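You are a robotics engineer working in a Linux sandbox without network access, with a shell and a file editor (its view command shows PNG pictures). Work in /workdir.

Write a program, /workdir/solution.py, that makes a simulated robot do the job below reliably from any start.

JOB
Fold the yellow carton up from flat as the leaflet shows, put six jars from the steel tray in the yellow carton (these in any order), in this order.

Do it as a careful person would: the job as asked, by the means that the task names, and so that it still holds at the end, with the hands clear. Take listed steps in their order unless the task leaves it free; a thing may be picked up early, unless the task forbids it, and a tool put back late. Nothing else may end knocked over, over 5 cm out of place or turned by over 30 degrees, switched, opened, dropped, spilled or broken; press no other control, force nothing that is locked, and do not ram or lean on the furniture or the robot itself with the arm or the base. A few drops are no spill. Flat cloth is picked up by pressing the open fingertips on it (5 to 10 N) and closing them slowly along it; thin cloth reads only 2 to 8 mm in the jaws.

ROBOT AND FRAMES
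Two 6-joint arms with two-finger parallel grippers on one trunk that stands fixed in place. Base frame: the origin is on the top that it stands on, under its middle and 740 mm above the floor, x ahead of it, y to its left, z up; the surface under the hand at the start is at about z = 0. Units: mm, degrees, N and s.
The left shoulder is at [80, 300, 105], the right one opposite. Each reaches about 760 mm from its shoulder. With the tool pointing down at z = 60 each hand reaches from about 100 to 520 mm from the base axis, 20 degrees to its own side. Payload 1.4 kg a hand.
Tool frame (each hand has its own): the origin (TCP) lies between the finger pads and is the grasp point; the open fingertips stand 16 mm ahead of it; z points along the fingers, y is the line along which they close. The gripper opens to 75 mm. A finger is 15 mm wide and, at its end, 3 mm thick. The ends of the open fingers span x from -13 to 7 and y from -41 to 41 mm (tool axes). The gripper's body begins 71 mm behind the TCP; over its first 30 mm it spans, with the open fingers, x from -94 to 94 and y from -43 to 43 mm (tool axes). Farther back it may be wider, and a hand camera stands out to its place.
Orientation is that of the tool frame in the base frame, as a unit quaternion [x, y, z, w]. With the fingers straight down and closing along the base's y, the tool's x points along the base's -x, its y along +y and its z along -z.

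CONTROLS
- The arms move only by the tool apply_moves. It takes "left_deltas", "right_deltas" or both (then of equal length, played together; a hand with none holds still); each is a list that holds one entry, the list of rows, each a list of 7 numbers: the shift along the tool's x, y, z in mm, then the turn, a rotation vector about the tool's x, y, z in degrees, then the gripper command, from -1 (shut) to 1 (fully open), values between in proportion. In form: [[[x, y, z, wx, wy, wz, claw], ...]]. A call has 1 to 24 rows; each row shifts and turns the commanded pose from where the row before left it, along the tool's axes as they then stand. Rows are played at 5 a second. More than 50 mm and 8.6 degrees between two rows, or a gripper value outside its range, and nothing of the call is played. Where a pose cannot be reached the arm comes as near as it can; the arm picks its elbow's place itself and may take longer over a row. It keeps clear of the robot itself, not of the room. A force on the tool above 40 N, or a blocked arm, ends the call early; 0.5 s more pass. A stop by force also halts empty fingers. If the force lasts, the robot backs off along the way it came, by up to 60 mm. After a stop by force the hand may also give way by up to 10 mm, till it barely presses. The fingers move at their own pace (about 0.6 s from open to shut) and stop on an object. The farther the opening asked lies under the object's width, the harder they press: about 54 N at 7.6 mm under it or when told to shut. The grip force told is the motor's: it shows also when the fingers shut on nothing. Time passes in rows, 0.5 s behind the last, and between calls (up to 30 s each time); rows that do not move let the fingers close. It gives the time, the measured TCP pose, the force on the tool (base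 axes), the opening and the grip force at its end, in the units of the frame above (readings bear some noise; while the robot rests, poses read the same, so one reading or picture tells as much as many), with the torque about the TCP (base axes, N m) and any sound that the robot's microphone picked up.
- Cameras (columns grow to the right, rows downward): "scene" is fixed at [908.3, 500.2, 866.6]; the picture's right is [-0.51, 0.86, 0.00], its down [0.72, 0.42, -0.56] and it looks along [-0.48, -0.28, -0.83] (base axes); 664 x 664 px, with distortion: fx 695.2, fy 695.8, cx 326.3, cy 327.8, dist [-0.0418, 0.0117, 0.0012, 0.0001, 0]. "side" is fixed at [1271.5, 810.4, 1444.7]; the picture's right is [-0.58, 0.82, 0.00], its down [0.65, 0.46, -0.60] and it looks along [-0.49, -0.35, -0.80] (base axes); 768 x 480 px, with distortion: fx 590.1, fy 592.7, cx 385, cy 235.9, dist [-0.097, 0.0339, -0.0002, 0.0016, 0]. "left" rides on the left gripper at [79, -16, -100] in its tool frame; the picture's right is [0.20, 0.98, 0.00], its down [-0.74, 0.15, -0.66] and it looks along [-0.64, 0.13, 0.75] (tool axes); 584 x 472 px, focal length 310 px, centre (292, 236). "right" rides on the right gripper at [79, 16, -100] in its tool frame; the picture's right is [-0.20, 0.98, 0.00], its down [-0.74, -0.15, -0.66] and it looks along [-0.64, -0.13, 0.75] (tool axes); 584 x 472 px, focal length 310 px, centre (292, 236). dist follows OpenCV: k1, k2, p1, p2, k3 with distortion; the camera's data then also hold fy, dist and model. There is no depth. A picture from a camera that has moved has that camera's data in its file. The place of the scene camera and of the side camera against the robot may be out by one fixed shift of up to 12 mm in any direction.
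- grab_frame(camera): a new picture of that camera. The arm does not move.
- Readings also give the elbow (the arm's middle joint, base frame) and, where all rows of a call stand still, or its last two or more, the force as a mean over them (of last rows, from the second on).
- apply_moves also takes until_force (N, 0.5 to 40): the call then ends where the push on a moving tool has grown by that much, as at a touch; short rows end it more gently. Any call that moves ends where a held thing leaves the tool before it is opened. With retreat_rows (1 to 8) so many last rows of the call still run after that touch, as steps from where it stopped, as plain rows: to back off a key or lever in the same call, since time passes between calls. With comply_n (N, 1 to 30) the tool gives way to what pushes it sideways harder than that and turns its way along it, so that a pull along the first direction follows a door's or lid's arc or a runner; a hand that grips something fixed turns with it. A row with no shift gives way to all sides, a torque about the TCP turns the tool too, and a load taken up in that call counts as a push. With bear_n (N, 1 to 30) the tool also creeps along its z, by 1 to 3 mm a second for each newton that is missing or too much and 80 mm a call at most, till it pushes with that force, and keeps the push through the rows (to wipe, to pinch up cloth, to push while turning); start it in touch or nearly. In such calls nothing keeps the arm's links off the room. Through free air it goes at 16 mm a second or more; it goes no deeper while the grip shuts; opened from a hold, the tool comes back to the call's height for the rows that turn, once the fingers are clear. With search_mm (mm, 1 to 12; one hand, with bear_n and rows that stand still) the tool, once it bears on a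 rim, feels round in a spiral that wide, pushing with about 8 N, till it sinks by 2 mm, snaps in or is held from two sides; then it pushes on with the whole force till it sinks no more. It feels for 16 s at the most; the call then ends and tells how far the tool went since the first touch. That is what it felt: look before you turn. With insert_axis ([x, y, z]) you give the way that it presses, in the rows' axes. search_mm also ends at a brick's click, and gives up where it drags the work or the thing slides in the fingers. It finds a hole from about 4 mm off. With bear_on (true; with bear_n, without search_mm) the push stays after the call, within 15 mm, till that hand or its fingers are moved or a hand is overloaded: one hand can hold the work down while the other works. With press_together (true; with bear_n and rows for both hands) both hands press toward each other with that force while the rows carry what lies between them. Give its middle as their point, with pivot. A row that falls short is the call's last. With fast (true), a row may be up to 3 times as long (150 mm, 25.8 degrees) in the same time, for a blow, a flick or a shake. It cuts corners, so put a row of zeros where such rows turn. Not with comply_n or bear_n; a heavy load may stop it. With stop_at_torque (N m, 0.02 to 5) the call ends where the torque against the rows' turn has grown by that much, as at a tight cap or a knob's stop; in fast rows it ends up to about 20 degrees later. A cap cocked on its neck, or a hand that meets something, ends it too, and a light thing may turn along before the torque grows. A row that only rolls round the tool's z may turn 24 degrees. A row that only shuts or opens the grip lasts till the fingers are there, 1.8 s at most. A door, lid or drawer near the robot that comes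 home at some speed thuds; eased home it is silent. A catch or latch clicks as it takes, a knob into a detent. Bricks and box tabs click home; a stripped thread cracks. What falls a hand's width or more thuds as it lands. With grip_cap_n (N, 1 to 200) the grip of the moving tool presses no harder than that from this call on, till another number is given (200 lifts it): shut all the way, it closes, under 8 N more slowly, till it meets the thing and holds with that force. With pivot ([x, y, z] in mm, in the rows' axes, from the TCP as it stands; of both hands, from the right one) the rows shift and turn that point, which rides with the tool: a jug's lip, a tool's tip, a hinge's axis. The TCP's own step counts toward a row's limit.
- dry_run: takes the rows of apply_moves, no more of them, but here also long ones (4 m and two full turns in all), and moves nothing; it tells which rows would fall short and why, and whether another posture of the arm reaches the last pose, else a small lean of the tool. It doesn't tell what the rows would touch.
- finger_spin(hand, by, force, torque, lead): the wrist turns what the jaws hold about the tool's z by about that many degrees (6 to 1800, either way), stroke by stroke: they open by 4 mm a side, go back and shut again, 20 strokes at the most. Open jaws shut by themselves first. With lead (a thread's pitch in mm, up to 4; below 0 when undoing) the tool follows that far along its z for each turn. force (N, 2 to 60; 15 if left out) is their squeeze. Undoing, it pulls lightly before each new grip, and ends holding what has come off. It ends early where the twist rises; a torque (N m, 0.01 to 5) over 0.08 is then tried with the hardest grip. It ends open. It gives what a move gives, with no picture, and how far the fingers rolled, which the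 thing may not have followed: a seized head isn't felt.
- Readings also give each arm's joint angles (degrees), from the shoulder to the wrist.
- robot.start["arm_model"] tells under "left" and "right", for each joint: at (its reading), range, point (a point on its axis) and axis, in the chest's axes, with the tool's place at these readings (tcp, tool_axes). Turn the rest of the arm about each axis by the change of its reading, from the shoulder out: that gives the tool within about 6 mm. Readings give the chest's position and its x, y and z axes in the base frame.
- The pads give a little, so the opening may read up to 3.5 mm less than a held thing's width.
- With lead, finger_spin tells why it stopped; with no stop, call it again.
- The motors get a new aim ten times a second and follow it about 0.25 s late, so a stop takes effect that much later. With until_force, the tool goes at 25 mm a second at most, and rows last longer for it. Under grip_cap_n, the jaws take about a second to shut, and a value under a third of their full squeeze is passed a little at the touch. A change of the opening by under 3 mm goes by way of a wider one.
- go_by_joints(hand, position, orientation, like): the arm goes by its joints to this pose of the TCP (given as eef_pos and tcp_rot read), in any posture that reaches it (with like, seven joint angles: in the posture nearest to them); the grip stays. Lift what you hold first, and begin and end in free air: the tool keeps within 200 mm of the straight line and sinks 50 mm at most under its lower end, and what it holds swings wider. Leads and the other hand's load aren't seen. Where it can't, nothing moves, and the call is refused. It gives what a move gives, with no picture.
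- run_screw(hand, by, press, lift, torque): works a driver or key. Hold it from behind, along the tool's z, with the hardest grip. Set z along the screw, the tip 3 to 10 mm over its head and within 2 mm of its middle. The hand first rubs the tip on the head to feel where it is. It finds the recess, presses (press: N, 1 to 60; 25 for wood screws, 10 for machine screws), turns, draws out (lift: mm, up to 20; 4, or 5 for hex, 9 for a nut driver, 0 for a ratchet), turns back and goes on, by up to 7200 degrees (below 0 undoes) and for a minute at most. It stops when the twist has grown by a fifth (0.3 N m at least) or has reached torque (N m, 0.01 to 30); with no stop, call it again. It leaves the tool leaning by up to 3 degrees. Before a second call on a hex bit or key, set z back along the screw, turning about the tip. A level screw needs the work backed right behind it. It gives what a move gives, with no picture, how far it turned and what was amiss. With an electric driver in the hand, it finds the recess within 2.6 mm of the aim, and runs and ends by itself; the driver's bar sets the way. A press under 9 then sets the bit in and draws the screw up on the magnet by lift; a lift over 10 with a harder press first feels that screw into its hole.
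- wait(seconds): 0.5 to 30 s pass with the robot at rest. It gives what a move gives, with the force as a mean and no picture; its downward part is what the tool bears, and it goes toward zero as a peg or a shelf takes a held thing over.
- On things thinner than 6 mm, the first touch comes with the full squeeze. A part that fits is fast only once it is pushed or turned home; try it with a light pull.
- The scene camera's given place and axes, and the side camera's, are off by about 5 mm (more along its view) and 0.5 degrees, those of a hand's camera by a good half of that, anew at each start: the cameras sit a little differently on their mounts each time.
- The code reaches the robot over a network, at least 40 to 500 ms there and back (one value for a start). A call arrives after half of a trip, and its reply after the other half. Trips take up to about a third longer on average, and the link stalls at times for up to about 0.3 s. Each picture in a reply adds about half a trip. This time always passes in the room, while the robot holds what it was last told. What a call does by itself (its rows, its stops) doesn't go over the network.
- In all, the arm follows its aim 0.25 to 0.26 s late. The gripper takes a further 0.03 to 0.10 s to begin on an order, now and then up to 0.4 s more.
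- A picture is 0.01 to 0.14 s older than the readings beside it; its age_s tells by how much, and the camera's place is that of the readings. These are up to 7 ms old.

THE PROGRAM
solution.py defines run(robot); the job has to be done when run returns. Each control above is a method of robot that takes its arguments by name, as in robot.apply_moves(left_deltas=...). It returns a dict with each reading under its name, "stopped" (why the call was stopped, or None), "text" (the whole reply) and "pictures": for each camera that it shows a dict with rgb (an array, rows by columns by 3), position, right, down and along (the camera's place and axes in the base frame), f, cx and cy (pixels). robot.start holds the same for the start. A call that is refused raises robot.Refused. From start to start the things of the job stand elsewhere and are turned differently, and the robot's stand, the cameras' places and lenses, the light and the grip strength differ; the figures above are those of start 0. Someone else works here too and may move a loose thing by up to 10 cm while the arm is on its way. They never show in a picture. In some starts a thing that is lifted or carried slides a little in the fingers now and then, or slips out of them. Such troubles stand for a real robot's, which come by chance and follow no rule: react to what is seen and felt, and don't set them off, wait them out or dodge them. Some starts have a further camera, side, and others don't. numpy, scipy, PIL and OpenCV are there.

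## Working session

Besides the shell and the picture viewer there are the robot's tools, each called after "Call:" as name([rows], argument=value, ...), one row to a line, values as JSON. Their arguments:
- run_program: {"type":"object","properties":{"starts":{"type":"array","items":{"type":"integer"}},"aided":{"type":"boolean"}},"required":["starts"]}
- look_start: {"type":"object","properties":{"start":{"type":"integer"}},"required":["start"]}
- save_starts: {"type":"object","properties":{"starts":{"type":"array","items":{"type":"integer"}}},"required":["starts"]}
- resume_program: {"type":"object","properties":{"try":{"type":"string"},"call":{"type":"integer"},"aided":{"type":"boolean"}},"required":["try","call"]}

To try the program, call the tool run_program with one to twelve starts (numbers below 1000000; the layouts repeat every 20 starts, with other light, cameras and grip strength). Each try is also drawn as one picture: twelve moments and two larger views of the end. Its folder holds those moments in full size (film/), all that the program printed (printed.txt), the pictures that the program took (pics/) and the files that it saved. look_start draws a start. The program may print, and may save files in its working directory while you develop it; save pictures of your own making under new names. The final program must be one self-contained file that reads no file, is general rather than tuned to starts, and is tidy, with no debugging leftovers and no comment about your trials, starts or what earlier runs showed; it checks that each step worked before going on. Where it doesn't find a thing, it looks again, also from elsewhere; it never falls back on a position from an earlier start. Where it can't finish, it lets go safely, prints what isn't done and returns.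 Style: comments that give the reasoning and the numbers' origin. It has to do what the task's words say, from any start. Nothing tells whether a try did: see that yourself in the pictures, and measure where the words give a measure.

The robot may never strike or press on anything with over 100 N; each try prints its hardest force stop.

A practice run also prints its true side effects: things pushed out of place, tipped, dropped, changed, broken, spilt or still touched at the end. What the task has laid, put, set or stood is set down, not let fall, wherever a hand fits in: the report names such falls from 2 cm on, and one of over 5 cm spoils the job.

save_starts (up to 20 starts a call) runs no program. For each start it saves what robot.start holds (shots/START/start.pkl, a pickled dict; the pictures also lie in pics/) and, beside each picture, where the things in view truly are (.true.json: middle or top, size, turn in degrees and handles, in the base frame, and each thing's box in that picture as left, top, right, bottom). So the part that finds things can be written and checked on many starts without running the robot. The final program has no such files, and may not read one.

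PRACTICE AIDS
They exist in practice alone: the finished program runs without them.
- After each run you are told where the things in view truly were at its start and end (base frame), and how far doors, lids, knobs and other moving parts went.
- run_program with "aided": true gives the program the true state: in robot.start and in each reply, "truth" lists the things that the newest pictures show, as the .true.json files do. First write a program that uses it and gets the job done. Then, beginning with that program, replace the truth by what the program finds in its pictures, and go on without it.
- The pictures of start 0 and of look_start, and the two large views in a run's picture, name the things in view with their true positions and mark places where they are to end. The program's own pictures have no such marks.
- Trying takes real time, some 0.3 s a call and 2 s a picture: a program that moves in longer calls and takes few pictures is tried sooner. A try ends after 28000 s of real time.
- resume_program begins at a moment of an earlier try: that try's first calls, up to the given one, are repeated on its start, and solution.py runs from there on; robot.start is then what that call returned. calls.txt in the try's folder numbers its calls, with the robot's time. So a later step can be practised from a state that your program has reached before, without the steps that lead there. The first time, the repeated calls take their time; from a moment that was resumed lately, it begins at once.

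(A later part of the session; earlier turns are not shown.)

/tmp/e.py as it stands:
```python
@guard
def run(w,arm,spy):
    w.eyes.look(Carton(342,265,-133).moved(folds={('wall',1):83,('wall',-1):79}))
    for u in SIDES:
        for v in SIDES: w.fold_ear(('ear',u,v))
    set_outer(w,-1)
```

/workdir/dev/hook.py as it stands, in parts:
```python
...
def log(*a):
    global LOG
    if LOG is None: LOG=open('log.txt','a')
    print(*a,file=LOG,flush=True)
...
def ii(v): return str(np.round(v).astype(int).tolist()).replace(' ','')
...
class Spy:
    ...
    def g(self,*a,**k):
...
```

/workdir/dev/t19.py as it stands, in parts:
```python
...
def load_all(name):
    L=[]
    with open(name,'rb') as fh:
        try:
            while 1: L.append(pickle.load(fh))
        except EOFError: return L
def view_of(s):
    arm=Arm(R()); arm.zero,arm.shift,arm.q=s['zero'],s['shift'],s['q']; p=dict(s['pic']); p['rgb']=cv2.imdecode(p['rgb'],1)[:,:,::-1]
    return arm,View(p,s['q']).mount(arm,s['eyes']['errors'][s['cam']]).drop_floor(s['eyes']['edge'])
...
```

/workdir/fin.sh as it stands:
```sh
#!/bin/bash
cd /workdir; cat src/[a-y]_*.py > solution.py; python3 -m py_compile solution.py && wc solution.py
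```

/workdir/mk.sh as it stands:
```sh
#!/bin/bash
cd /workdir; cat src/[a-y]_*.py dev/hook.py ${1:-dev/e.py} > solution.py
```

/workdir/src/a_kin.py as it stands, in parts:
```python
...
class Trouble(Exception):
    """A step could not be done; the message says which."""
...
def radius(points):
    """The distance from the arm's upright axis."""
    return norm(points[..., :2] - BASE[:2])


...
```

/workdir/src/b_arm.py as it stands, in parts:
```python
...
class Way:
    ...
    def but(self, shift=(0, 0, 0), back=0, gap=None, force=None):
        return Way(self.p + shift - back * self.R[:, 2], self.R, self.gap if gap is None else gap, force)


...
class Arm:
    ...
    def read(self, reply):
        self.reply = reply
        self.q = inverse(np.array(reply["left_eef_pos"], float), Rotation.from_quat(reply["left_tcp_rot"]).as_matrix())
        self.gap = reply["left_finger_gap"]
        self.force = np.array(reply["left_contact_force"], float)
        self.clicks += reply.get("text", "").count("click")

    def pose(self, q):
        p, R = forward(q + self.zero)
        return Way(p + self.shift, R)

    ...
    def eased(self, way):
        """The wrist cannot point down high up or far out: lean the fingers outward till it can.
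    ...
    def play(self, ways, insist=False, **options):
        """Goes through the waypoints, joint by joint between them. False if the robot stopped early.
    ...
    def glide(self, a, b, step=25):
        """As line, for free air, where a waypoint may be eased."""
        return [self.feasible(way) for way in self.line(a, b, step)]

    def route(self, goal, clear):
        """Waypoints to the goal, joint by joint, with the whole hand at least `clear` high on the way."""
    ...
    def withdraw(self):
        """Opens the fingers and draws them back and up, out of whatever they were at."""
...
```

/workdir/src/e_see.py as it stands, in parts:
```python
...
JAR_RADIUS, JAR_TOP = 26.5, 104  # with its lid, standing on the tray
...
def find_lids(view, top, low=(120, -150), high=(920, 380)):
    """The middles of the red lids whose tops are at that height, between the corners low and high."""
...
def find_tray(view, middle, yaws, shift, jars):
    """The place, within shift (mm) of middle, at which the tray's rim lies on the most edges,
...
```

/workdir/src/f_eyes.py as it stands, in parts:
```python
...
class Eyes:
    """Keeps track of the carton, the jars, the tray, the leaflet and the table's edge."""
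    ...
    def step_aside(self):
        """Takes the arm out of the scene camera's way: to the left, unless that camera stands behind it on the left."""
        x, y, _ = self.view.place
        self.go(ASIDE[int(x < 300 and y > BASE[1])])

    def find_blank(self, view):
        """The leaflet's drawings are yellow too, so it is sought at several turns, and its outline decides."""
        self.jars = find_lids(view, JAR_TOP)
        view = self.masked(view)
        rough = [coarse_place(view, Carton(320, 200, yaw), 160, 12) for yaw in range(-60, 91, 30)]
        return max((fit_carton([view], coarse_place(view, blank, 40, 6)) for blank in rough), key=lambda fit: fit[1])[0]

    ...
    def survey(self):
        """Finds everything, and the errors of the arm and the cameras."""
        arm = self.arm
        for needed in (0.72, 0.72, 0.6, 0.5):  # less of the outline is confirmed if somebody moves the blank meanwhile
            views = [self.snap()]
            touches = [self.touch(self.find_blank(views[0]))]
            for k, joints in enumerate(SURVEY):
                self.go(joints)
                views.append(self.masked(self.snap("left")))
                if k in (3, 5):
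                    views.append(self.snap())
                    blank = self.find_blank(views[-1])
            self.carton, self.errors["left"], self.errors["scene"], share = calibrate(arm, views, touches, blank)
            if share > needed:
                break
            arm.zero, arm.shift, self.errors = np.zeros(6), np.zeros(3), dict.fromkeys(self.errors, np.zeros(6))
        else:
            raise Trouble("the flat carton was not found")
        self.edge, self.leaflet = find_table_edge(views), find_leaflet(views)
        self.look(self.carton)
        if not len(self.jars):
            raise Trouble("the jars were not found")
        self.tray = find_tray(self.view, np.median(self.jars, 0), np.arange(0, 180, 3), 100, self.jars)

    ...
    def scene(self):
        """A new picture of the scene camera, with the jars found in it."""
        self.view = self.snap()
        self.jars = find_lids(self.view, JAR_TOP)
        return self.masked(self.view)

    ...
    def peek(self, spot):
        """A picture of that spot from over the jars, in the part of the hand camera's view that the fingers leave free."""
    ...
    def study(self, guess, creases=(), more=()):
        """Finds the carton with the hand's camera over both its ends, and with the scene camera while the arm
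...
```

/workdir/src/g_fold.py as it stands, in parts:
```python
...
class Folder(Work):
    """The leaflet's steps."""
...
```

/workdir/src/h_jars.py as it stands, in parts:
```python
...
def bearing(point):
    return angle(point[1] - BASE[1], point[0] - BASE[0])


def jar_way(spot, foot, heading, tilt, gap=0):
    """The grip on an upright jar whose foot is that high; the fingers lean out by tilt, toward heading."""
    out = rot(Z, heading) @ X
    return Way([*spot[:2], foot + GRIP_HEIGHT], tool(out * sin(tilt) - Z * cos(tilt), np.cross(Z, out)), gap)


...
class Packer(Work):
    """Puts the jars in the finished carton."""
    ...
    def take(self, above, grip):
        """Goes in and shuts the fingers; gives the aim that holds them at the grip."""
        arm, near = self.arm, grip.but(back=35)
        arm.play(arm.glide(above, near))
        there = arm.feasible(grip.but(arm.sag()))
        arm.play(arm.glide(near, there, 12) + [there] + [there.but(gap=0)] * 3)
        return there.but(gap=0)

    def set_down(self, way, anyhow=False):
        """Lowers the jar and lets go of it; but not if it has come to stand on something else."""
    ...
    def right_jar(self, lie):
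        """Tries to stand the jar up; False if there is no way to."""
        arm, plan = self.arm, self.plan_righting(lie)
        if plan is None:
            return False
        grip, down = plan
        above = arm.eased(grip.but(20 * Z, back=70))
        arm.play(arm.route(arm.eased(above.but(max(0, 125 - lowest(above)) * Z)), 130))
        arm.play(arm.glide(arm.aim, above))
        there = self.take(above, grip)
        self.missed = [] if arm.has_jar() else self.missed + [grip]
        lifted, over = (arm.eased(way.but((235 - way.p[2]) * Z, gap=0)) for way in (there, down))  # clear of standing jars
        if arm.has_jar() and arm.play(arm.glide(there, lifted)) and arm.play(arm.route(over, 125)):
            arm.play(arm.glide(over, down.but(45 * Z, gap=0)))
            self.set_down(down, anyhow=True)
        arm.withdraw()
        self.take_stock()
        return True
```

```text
truly, at the start (base frame, mm): yellow carton middle [293.0, 197.0, 2.0], turned 179.0 degrees; jar middle [710.0, 294.0, 54.0], turned 161.0 degrees; yellow carton inside top [293.0, 193.0, 3.0], turned 179.0 degrees; jar middle [794.0, 275.0, 54.0], turned 178.0 degrees; jar middle [755.0, 104.0, 54.0], turned 153.0 degrees; jar middle [691.0, 208.0, 54.0], turned 170.0 degrees; jar middle [775.0, 189.0, 54.0], turned -174.0 degrees; jar middle [671.0, 123.0, 54.0], turned 175.0 degrees; yellow carton left front ear middle [464.0, 311.0, 2.0], turned to 0.0 degrees (shut 90.0, open 0.0); yellow carton front wall middle [295.0, 315.0, 2.0], turned to 0.0 degrees (shut 90.0, open 0.0); yellow carton left outer wall middle [450.0, 194.0, 2.0], turned to 0.0 degrees (shut 90.0, open 0.0); yellow carton left wall top middle [480.0, 194.0, 2.0], turned to 0.0 degrees (shut 90.0, open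 0.0); leaflet middle [362.0, -116.0, 133.0], turned -178.0 degrees; yellow carton left inner wall middle [510.0, 193.0, 2.0], turned to 0.0 degrees (shut 90.0, open 0.0); yellow carton left back ear middle [460.0, 77.0, 2.0], turned to 0.0 degrees (shut 90.0, open 0.0); yellow carton back wall middle [291.0, 79.0, 2.0], turned to 0.0 degrees (shut 90.0, open 0.0)
truly, at the end (base frame, mm): yellow carton middle [352.0, 219.0, 2.0], turned 90.0 degrees; jar middle [298.0, 296.0, 53.0], turned -174.0 degrees; yellow carton inside top [348.0, 219.0, 3.0], turned 90.0 degrees; jar middle [304.0, 220.0, 53.0], turned 141.0 degrees; jar middle [305.0, 143.0, 53.0], turned 169.0 degrees; jar middle [387.0, 298.0, 53.0], turned 167.0 degrees; jar middle [392.0, 144.0, 53.0], turned -164.0 degrees; jar middle [388.0, 225.0, 53.0], turned -177.0 degrees; leaflet middle [362.0, -116.0, 133.0], turned -178.0 degrees; yellow carton right back ear middle [300.0, 347.0, 30.0], turned to 89.7 degrees (shut 90.0, open 0.0); yellow carton right wall top middle [352.0, 347.0, 55.0], turned to 82.6 degrees (shut 90.0, open 0.0); yellow carton back wall middle [259.0, 219.0, 28.0], turned to 86.0 degrees (shut 90.0, open 0.0); yellow carton right outer wall middle [352.0, 351.0, 28.0], turned to 89.5 degrees (shut 90.0, open 0.0); yellow carton right inner wall middle [352.0, 343.0, 29.0], turned to 96.6 degrees (shut 90.0, open 0.0); yellow carton right front ear middle [403.0, 347.0, 30.0], turned to 89.7 degrees (shut 90.0, open 0.0); yellow carton left back ear middle [301.0, 92.0, 30.0], turned to 89.7 degrees (shut 90.0, open 0.0)
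truly, parts that move: yellow carton left front ear turns from 90 (shut) to 0 (open) degrees: 0 at the start, -4.7 to 147.7 on the way, 89.7 at the end; yellow carton front wall turns from 90 (shut) to 0 (open) degrees: 0 at the start, 0 to 137.9 on the way, 86 at the end; yellow carton left outer wall turns from 90 (shut) to 0 (open) degrees: 0 at the start, 0 to 93.2 on the way, 89.5 at the end; yellow carton left wall top turns from 90 (shut) to 0 (open) degrees: 0 at the start, 0 to 95.4 on the way, 79.9 at the end; yellow carton left inner wall turns from 90 (shut) to 0 (open) degrees: 0 at the start, 0 to 115.1 on the way, 99.2 at the end; yellow carton left back ear turns from 90 (shut) to 0 (open) degrees: 0 at the start, -0.9 to 149.8 on the way, 89.7 at the end; yellow carton back wall turns from 90 (shut) to 0 (open) degrees: 0 at the start, -0.1 to 137.8 on the way, 86 at the end; yellow carton right outer wall turns from 90 (shut) to 0 (open) degrees: 0 at the start, 0 to 91.5 on the way, 89.5 at the end

start 1009: the program ran to its end; ended at 597 s after 269 calls; force stops 0; side effects: none; picture: runs/046_start1009/film.png
truly, at the start (base frame, mm): yellow carton middle [331.0, 206.0, 2.0], turned -172.0 degrees; jar middle [766.0, 54.0, 54.0], turned 7.0 degrees; yellow carton inside top [332.0, 202.0, 3.0], turned -172.0 degrees; jar middle [680.0, 49.0, 54.0], turned 23.0 degrees; jar middle [761.0, 142.0, 54.0], turned 12.0 degrees; jar middle [686.0, -39.0, 54.0], turned 15.0 degrees; jar middle [675.0, 137.0, 54.0], turned -10.0 degrees; jar middle [772.0, -34.0, 54.0], turned -2.0 degrees; yellow carton front wall middle [315.0, 323.0, 2.0], turned to 0.0 degrees (shut 90.0, open 0.0); yellow carton left front ear middle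 [482.0, 345.0, 2.0], turned to 0.0 degrees (shut 90.0, open 0.0); yellow carton left outer wall middle [487.0, 228.0, 2.0], turned to 0.0 degrees (shut 90.0, open 0.0); yellow carton left wall top middle [517.0, 232.0, 2.0], turned to 0.0 degrees (shut 90.0, open 0.0); yellow carton left inner wall middle [546.0, 236.0, 2.0], turned to 0.0 degrees (shut 90.0, open 0.0); leaflet middle [323.0, -94.0, 133.0], turned -173.0 degrees; yellow carton back wall middle [348.0, 89.0, 2.0], turned to 0.0 degrees (shut 90.0, open 0.0); yellow carton left back ear middle [515.0, 114.0, 2.0], turned to 0.0 degrees (shut 90.0, open 0.0)
truly, at the end (base frame, mm): yellow carton middle [313.0, 208.0, 2.0], turned 75.0 degrees; jar middle [269.0, 218.0, 53.0], turned -23.0 degrees; jar middle [283.0, 296.0, 53.0], turned 40.0 degrees; jar middle [245.0, 143.0, 53.0], turned -8.0 degrees; jar middle [342.0, 195.0, 53.0], turned -11.0 degrees; jar middle [364.0, 274.0, 53.0], turned -32.0 degrees; jar middle [316.0, 121.0, 53.0], turned 36.0 degrees; yellow carton right back ear middle [298.0, 344.0, 29.0], turned to 89.7 degrees (shut 90.0, open 0.0); leaflet middle [323.0, -94.0, 133.0], turned -173.0 degrees; yellow carton back wall middle [224.0, 232.0, 28.0], turned to 87.4 degrees (shut 90.0, open 0.0); yellow carton right wall top middle [347.0, 331.0, 55.0], turned to 81.1 degrees (shut 90.0, open 0.0); yellow carton right inner wall middle [346.0, 327.0, 29.0], turned to 98.0 degrees (shut 90.0, open 0.0); yellow carton right outer wall middle [348.0, 334.0, 28.0], turned to 89.5 degrees (shut 90.0, open 0.0); yellow carton right front ear middle [397.0, 317.0, 30.0], turned to 89.7 degrees (shut 90.0, open 0.0); yellow carton left back ear middle [230.0, 98.0, 29.0], turned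 to 89.7 degrees (shut 90.0, open 0.0); yellow carton left wall top middle [280.0, 85.0, 55.0], turned to 80.6 degrees (shut 90.0, open 0.0)
truly, parts that move: yellow carton front wall turns from 90 (shut) to 0 (open) degrees: 0 at the start, 0 to 141.1 on the way, 86.1 at the end; yellow carton left front ear turns from 90 (shut) to 0 (open) degrees: 0 at the start, -10.2 to 148.4 on the way, 89.7 at the end; yellow carton left outer wall turns from 90 (shut) to 0 (open) degrees: 0 at the start, 0 to 92.7 on the way, 89.5 at the end; yellow carton left wall top turns from 90 (shut) to 0 (open) degrees: 0 at the start, -0.2 to 96.2 on the way, 80.6 at the end; yellow carton left inner wall turns from 90 (shut) to 0 (open) degrees: 0 at the start, 0 to 107.9 on the way, 98.5 at the end; yellow carton back wall turns from 90 (shut) to 0 (open) degrees: 0 at the start, -0.1 to 141.1 on the way, 87.4 at the end; yellow carton left back ear turns from 90 (shut) to 0 (open) degrees: 0 at the start, -0.8 to 152.7 on the way, 89.7 at the end; yellow carton right outer wall turns from 90 (shut) to 0 (open) degrees: 0 at the start, -0.1 to 90.5 on the way, 89.5 at the end
```

```bash
cd /workdir; ./S 046 | sed -E 's/real.*//; s/([wPCeljTRU])[0-9]+/\1/g; s/!\(S\)/s/g'; grep -h -i "stopped\|force" runs/046_start100[03]/log.txt | cut -c1-220 | head; ls runs/046_start1000
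```

```text
046_start1000  w P P P P w C es e C e e l C l C k142 C~~** k166 C#** FOLDED C T j j j j j j R DONE 
046_start1001  w P w C es e C es e l C l C k129 C** k158 C~~** FOLDED C T j j j j j j R R DONE 
046_start1002  w P w C e e C e e l C l C k118 C~** k141 C~~** FOLDED C T j j j j j j j R R DONE 
046_start1003  w P P w C e e C e e l C l C k124 C** k157 C~** FOLDED C T j j j j j j R DONE 
046_start1004  w P P w C e e C es e l C l C k124 C~~** k156 C~~** FOLDED C T j j j j j j R DONE 
046_start1005  w P P w C e e C e e l C l C k122 C** k144 C** FOLDED T j j j j j j~ j!(unseen)!(a jar has been moved)s j R DONE 
046_start1006  w P w C es e Cs e e l C l C k130 C** k152 C~** FOLDED T T j j j j j j R R DONE 
046_start1007  w P w C es e Cs e e l C l C k129 C~** k152 C** FOLDED T j j j j j j R DONE 
046_start1008  w P w C es e C e es l C l C k129 C~** k151 C~** FOLDED T j j j j j j R R DONE 
046_start1009  w P w C es e C es e C l C l C k136 C** k157 C~~** FOLDED C T j j j j j j R R DONE 
046_start133  w P w C e e C es e l C l C k123 C** k153 C~~** FOLDED C T j j j j j j R R DONE 
156 340s <genexpr> [332,338,34] e[-5,-7,8] f[0,0,-1] g14.0  stopped in row 14 (left hand): the held thing left the tool; the commanded pose is now the measured one
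157 341s <genexpr> [333,338,33] e[-4,-7,7] f[0,0,-1] g14.0  stopped in row 1 (left hand): the held thing left the tool; the commanded pose is now the measured one
195 408s seat_end [327,337,21] e[-3,-1,-3] f[0,-1,1] g12.6  stops so far: 1, the hardest at 40 N stopped in row 2 (left hand): the force on the tool passed its limit at 40 N (the readings are from after the 
152 371s seat_end [338,337,21] e[-5,-4,-3] f[3,0,2] g19.5  heard: click, click stops so far: 1, the hardest at 40 N stopped in row 2 (left hand): the force on the tool passed its limit at 40 N (the readings are from afte
167 406s roll_end [337,389,88] e[-1,5,-4] f[0,-1,-1] g3.7  stops so far: 1, the hardest at 40 N stopped in row 7 (left hand): the held thing left the tool; the commanded pose is now the measured one
calls.txt
film
film.png
log.txt
pics
printed.txt
shots.pkl
solution.py
state.pkl
```

View /workdir/runs/046_start1006/film.png

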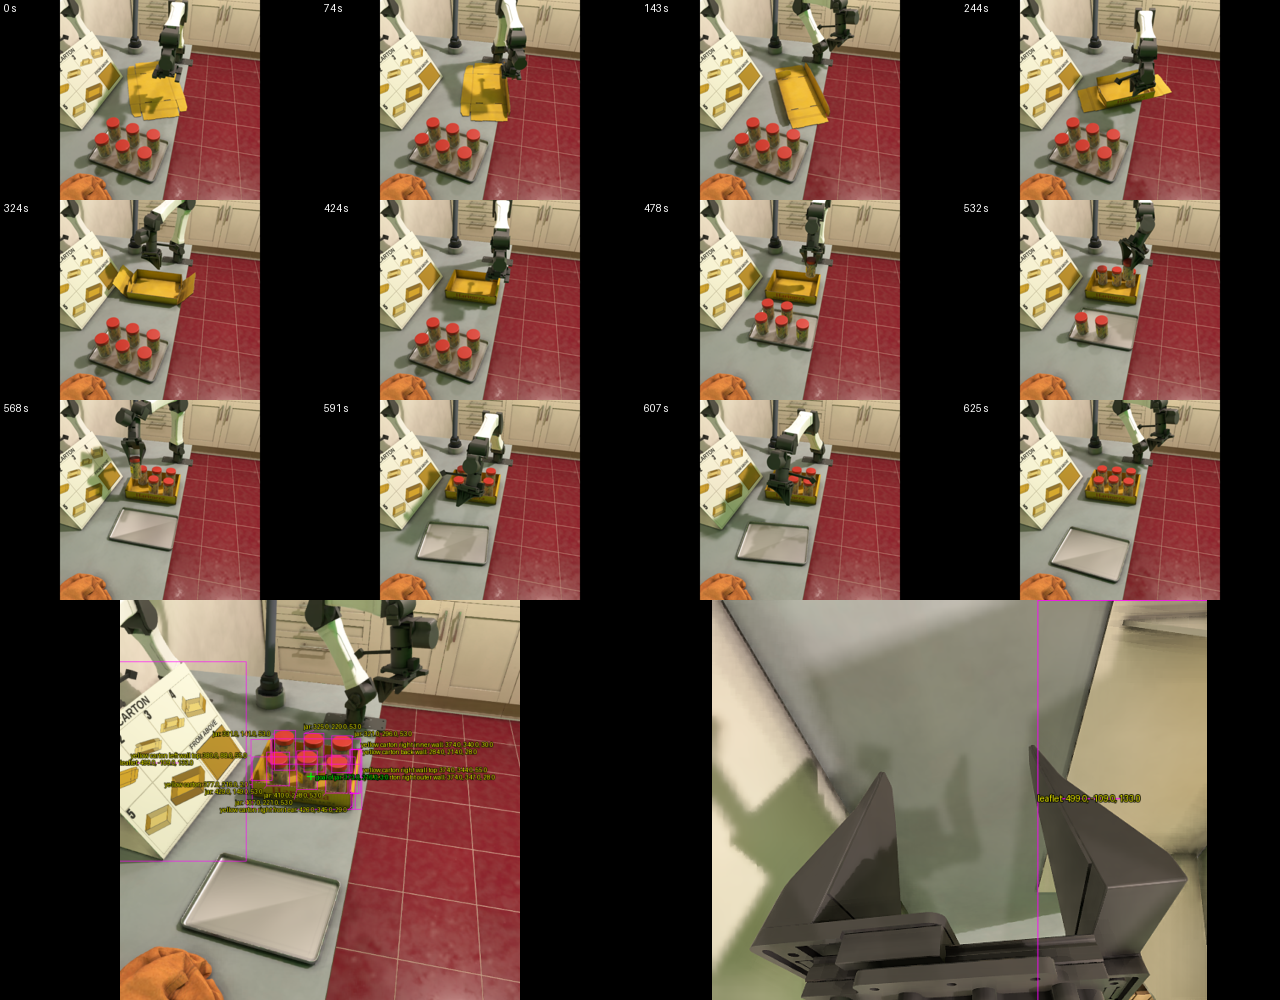

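```bash
cd /workdir; grep -E "^(18[4-9]|19[0-9]) " runs/046_start1000/log.txt | cut -c1-100; echo; grep -E "^(14[0-9]|15[0-3]) " runs/046_start1003/log.txt | cut -c1-100; echo; grep -c seat_end runs/046_*/log.txt | sed 's/.*://' | tr '\n' ' '; echo; awk '/FOLDED/{f=1} f' runs/046_start1005/log.txt | grep -n "move_jar\|TROUBLE\|SEARCH\|stopped\|set_down" | tail -22 | cut -c1-170
```

```text
184 396s seat_end [331,337,35] e[5,0,18] f[3,1,10] g8.5 
185 397s seat_end [331,337,34] e[9,1,25] f[0,0,17] g8.5 
186 398s seat_end [330,336,34] e[14,1,32] f[-2,0,21] g8.5 
187 399s seat_end [329,336,32] e[17,2,38] f[0,1,26] g8.5 
188 400s seat_end [329,336,26] e[-2,-2,2] f[0,0,0] g13.0 
189 402s seat_end [329,337,26] e[-3,-1,0] f[-1,1,-1] g8.8 
190 403s seat_end [331,337,27] e[-1,-1,-1] f[1,0,-2] g8.8 
191 404s seat_end [328,337,23] e[2,0,6] f[-1,0,2] g8.8 
192 405s seat_end [328,336,22] e[9,1,17] f[1,0,10] g8.8 
193 406s seat_end [328,336,22] e[16,3,27] f[0,0,17] g8.8 
194 407s seat_end [327,336,20] e[23,4,36] f[0,0,24] g8.8 
195 408s seat_end [327,337,21] e[-3,-1,-3] f[0,-1,1] g12.6  stops so far: 1, the hardest at 40 N sto
196 409s seat_end [327,337,21] e[-4,-1,-6] f[2,0,0] g8.3  stops so far: 1, the hardest at 40 N
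197 410s seat_end [328,338,22] e[-4,-1,-6] f[0,0,-1] g8.9  stops so far: 1, the hardest at 40 N
198 411s seat_end [328,337,20] e[2,0,3] f[0,0,5] g8.9  stops so far: 1, the hardest at 40 N
199 412s seat_end [328,338,20] e[7,2,11] f[0,-1,10] g8.9  stops so far: 1, the hardest at 40 N

140 354s seat_end [342,338,33] e[-3,-3,5] f[1,0,6] g8.5 
141 356s seat_end [342,338,32] e[3,-2,16] f[0,1,12] g8.5 
142 357s seat_end [342,338,31] e[8,-1,23] f[-1,-1,17] g8.5 
143 358s seat_end [342,339,30] e[13,1,31] f[0,0,22] g8.5 
144 359s seat_end [341,338,29] e[17,2,37] f[0,-1,26] g8.5 
145 361s seat_end [340,338,26] e[-3,-3,2] f[0,-1,2] g12.9 
146 363s seat_end [340,339,26] e[-4,-2,0] f[2,-1,1] g8.4 
147 364s seat_end [340,339,26] e[-5,-2,-2] f[-1,-1,0] g8.8 
148 366s seat_end [340,339,26] e[1,-1,9] f[-3,0,6] g8.8 
149 367s seat_end [339,339,25] e[7,1,20] f[-2,0,14] g8.8 
150 368s seat_end [339,339,24] e[15,2,31] f[0,-2,20] g8.8 
151 369s seat_end [337,339,19] e[20,4,38] f[-1,-1,26] g8.9 
152 371s seat_end [338,337,21] e[-5,-4,-3] f[3,0,2] g19.5  heard: click, click stops so far: 1, the 
153 372s seat_end [338,340,21] e[-6,-2,-5] f[2,0,0] g8.3  stops so far: 1, the hardest at 40 N

25 17 7 21 18 9 9 10 6 9 18 
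51:206 416s set_down [390,298,84] e[3,1,8] f[-5,0,0] g49.6 
52:207 419s set_down [358,324,148] e[-1,4,-1] f[0,0,-3] g65.6 
55:>> move_jar [677,247] @208 cpu35
57:209 422s move_jar [624,254,160] e[-3,3,2] f[-2,1,-1] g74.5 
60:213 429s move_jar [391,143,202] e[-3,2,-3] f[2,-1,2] g49.6 
62:215 431s set_down [390,142,86] e[3,2,12] f[2,-2,5] g49.6 
63:216 434s set_down [351,138,149] e[-2,2,-2] f[-1,2,-3] g66.0 
66:>> move_jar [643,75] @217 cpu36
68:218 436s move_jar [596,94,162] e[-1,1,4] f[-2,1,0] g74.8 
71:222 442s move_jar [536,138,219] e[140,-85,15] f[-2,1,0] g0.2  stopped in row 9 (left hand): the held thing left the tool; the commanded pose is now the measured one
81:  SEARCH jars [604,92] [385,300] [385,144] [304,298] [304,221] [304,145] fallen 0.9s
83:>> move_jar [604,92] @237 cpu37
85:238 463s move_jar [564,109,164] e[-2,3,-1] f[-4,1,-2] g74.5 
86:  TROUBLE lid unseen
95:  SEARCH jars [660,171] [385,300] [385,144] [304,298] [304,221] [303,145] fallen 1.0s
97:  TROUBLE move_jar a jar has been moved
102:  TROUBLE study S
104:>> move_jar [660,171] @260 cpu40
106:261 493s move_jar [609,182,154] e[-2,1,-3] f[-1,1,0] g74.5 
109:265 499s move_jar [393,223,204] e[-1,1,-8] f[4,-1,2] g50.3 
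111:267 502s set_down [389,224,85] e[5,1,6] f[2,-2,6] g50.3 
112:268 504s set_down [355,240,146] e[0,1,-5] f[-3,-2,-4] g66.1 
```

```bash
cd /workdir; python3 - <<'E'
def sub(f,a,b,n=1):
    s=open(f).read(); assert s.count(a)>=1 and (n==0 or s.count(a)==n),(f,a,s.count(a)); open(f,'w').write(s.replace(a,b))
f='src/f_eyes.py'
sub(f,'''        if not len(self.jars):
            raise Trouble("the jars were not found")
''','''        if len(self.jars) != 6:  # the arm may hide some
            self.study(self.carton)
        for y in (300, 150, 0):
            if not len(self.jars):  # the hand's camera sweeps the table beyond the blank
                self.jars = find_lids(self.peek(np.array([700, y, 0])), JAR_TOP)
        if not len(self.jars):
            raise Trouble("the jars were not found")
''')
sub(f,'''        """The leaflet's drawings are yellow too, so it is sought at several turns, and its outline decides."""''',
'''        """Seeks it all over the table between the leaflet and the edge, as far as the arm can work it.
        The leaflet's drawings are yellow too, so it is sought at several turns, and its outline decides."""''')
f='src/h_jars.py'
sub(f,'''            self.set_down(down, anyhow=True)
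        arm.withdraw()''','''            self.set_down(down, anyhow=True)
        arm.withdraw()''')
E
cat > dev/t46.py <<'E'
exec(open('/workdir/dev/t19.py').read().split('if __name__')[0])
L=load_all('/workdir/runs/046_start1005/shots.pkl')
for s in L:
    if s['cam']=='left' and s['n']>160:
        a,v=view_of(s); print(s['n'],ii(a.pose(s['q']).p),[ii(j) for j in find_lids(v,JAR_TOP)])
E
./mk.sh; python3 dev/t46.py | head -14; grep -n "self.tray" src/f_eyes.py
```

```text
45:        self.carton = self.tray = self.leaflet = self.view = None
113:        self.tray = find_tray(self.view, np.median(self.jars, 0), np.arange(0, 180, 3), 100, self.jars)
117:        blocks = [POLE, Block(self.leaflet, (220, 96), lean=0.5, height=270)] + [Block(self.tray, TRAY, 0, RIM)] * tray
163:        ends = np.array([self.carton.place, self.tray]) * [1, 1, 0]Traceback (most recent call last):
  File "/workdir/dev/t46.py", line 5, in <module>
    a,v=view_of(s); print(s['n'],ii(a.pose(s['q']).p),[ii(j) for j in find_lids(v,JAR_TOP)])
                                 ^^
NameError: name 'ii' is not defined. Did you mean: 'id'?
```

```bash
cd /workdir; cat > dev/fb.py <<'E'

_scene=Eyes.scene
def _blind(s):
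    v=_scene(s); log('scene jars',*[ii(j) for j in s.jars]); s.jars=np.zeros((0,2)); return v
Eyes.scene=_blind
def _fold(s):
    e,a=s.eyes,s.arm; log('hand jars',*[ii(j) for j in e.jars],'tray',e.tray)
    Eyes.scene=_scene; e.step_aside(); e.scene(); log('tray by scene',find_tray(e.view,np.median(e.jars,0),np.arange(0,180,3),100,e.jars))
    p=Packer(a,e); jar=e.jars[radius(e.jars).argmin()]; g=jar_way(jar,4,bearing(jar),35,75); ab=a.eased(g.but(20*Z,back=70))
    a.play(a.route(ab,130)); t=p.take(ab,g); a.play(a.glide(t,a.eased(t.but(70*Z)))); a.withdraw()
    raise Trouble('stop')
Folder.fold=_fold
E
./mk.sh dev/fb.py
```

```text
(no output)
```

Call:
run_program(starts=[1004], aided=true)

```text
start 1004: the program ran to its end; ended at 60 s after 34 calls; force stops 0; side effects: none; picture: runs/047_start1004/film.png
truly, at the start (base frame, mm): yellow carton middle [285.0, 172.0, 2.0], turned -171.0 degrees; jar middle [694.0, 274.0, 54.0], turned -164.0 degrees; yellow carton inside top [286.0, 168.0, 3.0], turned -171.0 degrees; jar middle [702.0, 186.0, 54.0], turned -156.0 degrees; jar middle [616.0, 179.0, 54.0], turned -172.0 degrees; jar middle [710.0, 99.0, 54.0], turned 171.0 degrees; jar middle [624.0, 91.0, 54.0], turned -167.0 degrees; jar middle [608.0, 267.0, 54.0], turned 179.0 degrees; yellow carton left front ear middle [433.0, 315.0, 2.0], turned to 0.0 degrees (shut 90.0, open 0.0); yellow carton left outer wall middle [441.0, 198.0, 2.0], turned to 0.0 degrees (shut 90.0, open 0.0); yellow carton left wall top middle [470.0, 203.0, 2.0], turned to 0.0 degrees (shut 90.0, open 0.0); yellow carton front wall middle [266.0, 289.0, 2.0], turned to 0.0 degrees (shut 90.0, open 0.0); yellow carton left inner wall middle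 [499.0, 208.0, 2.0], turned to 0.0 degrees (shut 90.0, open 0.0); leaflet middle [351.0, -98.0, 133.0], turned 177.0 degrees; yellow carton left back ear middle [471.0, 85.0, 2.0], turned to 0.0 degrees (shut 90.0, open 0.0); yellow carton back wall middle [305.0, 55.0, 2.0], turned to 0.0 degrees (shut 90.0, open 0.0)
truly, at the end (base frame, mm): yellow carton middle [285.0, 172.0, 2.0], turned -171.0 degrees; jar middle [633.0, 266.0, 54.0], turned 179.0 degrees; yellow carton inside top [286.0, 168.0, 3.0], turned -171.0 degrees; jar middle [702.0, 186.0, 54.0], turned -156.0 degrees; jar middle [616.0, 179.0, 54.0], turned -172.0 degrees; jar middle [710.0, 99.0, 54.0], turned 171.0 degrees; jar middle [624.0, 91.0, 54.0], turned -167.0 degrees; jar middle [694.0, 274.0, 54.0], turned -164.0 degrees; steel tray middle [659.0, 183.0, 7.0], turned -175.0 degrees; yellow carton left inner wall middle [499.0, 208.0, 2.0], turned to -0.0 degrees (shut 90.0, open 0.0); yellow carton left wall top middle [470.0, 203.0, 2.0], turned to -0.0 degrees (shut 90.0, open 0.0); yellow carton left front ear middle [433.0, 315.0, 2.0], turned to 0.0 degrees (shut 90.0, open 0.0); yellow carton left outer wall middle [441.0, 198.0, 2.0], turned to 0.0 degrees (shut 90.0, open 0.0); leaflet middle [351.0, -98.0, 133.0], turned 177.0 degrees; yellow carton left back ear middle [471.0, 85.0, 2.0], turned to 0.0 degrees (shut 90.0, open 0.0); yellow carton front wall middle [266.0, 289.0, 2.0], turned to 0.0 degrees (shut 90.0, open 0.0)
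truly, parts that move: yellow carton left front ear turns from 90 (shut) to 0 (open) degrees: 0 at the start, 0 to 0 on the way, 0 at the end; yellow carton left outer wall turns from 90 (shut) to 0 (open) degrees: 0 at the start, 0 to 0 on the way, 0 at the end; yellow carton left wall top turns from 90 (shut) to 0 (open) degrees: 0 at the start, 0 to 0 on the way, -0 at the end; yellow carton front wall turns from 90 (shut) to 0 (open) degrees: 0 at the start, 0 to 0 on the way, 0 at the end; yellow carton left inner wall turns from 90 (shut) to 0 (open) degrees: 0 at the start, 0 to 0 on the way, -0 at the end; yellow carton left back ear turns from 90 (shut) to 0 (open) degrees: 0 at the start, 0 to 0 on the way, 0 at the end; yellow carton back wall turns from 90 (shut) to 0 (open) degrees: 0 at the start, 0 to 0 on the way, 0 at the end; yellow carton right outer wall turns from 90 (shut) to 0 (open) degrees: 0 at the start, 0 to 0 on the way, 0 at the end
```

```bash
cd /workdir; tail -22 runs/047_start1004/log.txt | cut -c1-230
```

```text
15 21s go [241,211,132] e[-2,0,0] f[0,0,0] g75.0 | [285,172,9] 
scene jars [592,269] [608,95] [677,277] [692,103] [600,182] [684,189]
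  18 see [269,175,10]  sh0.98 j0 moved[0,0,0] 0.2s err[-16,3,1] 
19 26s peek [368,208,190] e[-1,1,0] f[-7,2,-7] g75.0 | [285,172,9] 
21 29s peek [152,130,190] e[-1,-2,0] f[1,-1,1] g75.0 | [285,172,9] 
23 34s go [101,378,139] e[0,-1,0] f[2,-1,1] g75.0 | [285,172,9] 
scene jars [592,269] [608,95] [677,277] [693,103] [600,182] [684,190]
  TROUBLE study S
  24 see [269,175,10]  sh0.99 j0 moved[0,0,0] 0.5s err[-16,3,1] 
25 38s peek [581,299,191] e[-3,0,1] f[-5,0,-2] g75.0 | [285,172,9] 
SURVEY [268.9 174.8   9.7] off [-16.1   2.8   0. ] zero [ 0.3 -0.8  0.8  3.4  1.8  0.6] [ 0.4 -0.1 -2.1] {'left': array([ 0.6,  0.2,  1.5, -0.1,  0. , -0. ]), 'scene': array([10. , -3.1, 11. , -0.2, -0. , -0.2])} edge 380 leaf [33
hand jars [602,270] [612,178] [697,278] [700,187] [713,92] tray [651.8 179.1  96. ]
27 43s go [102,382,138] e[1,3,-1] f[0,1,1] g75.0 | [285,172,9] 
tray by scene [642.2 185.8  96. ]
29 48s _fold [551,271,166] e[-1,-1,0] f[-11,2,-5] g75.0 | [285,172,9] 
30 49s take [571,270,120] e[0,-1,3] f[8,0,2] g75.0 | [285,172,9] 
31 52s take [591,270,86] e[-1,0,2] f[0,0,1] g49.9 | [285,172,9] 
32 53s _fold [589,271,152] e[-3,1,-3] f[-7,0,-5] g49.9 | [285,172,9] 
33 58s withdraw [616,269,83] e[27,-1,53] f[-6,0,7] g49.9 | [285,172,9] 
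34 60s withdraw [581,271,122] e[-1,0,-5] f[-4,1,-3] g75.0 | [285,172,9] 
FAIL [('_fold', 2396)] Trouble('stop')
real 86 cpu 6
```

```bash
cd /workdir; ./fin.sh; grep -n -i "open(\|pickle\|truth\|print(\|start [0-9]\|trial\|TODO\|debug" solution.py; cp solution.py final_v1.py
```

```text
  2261  16233 121687 solution.py
2258:        print("The carton is folded and the six jars stand in it.")
2260:        print(f"{undone}: {trouble}.")
```

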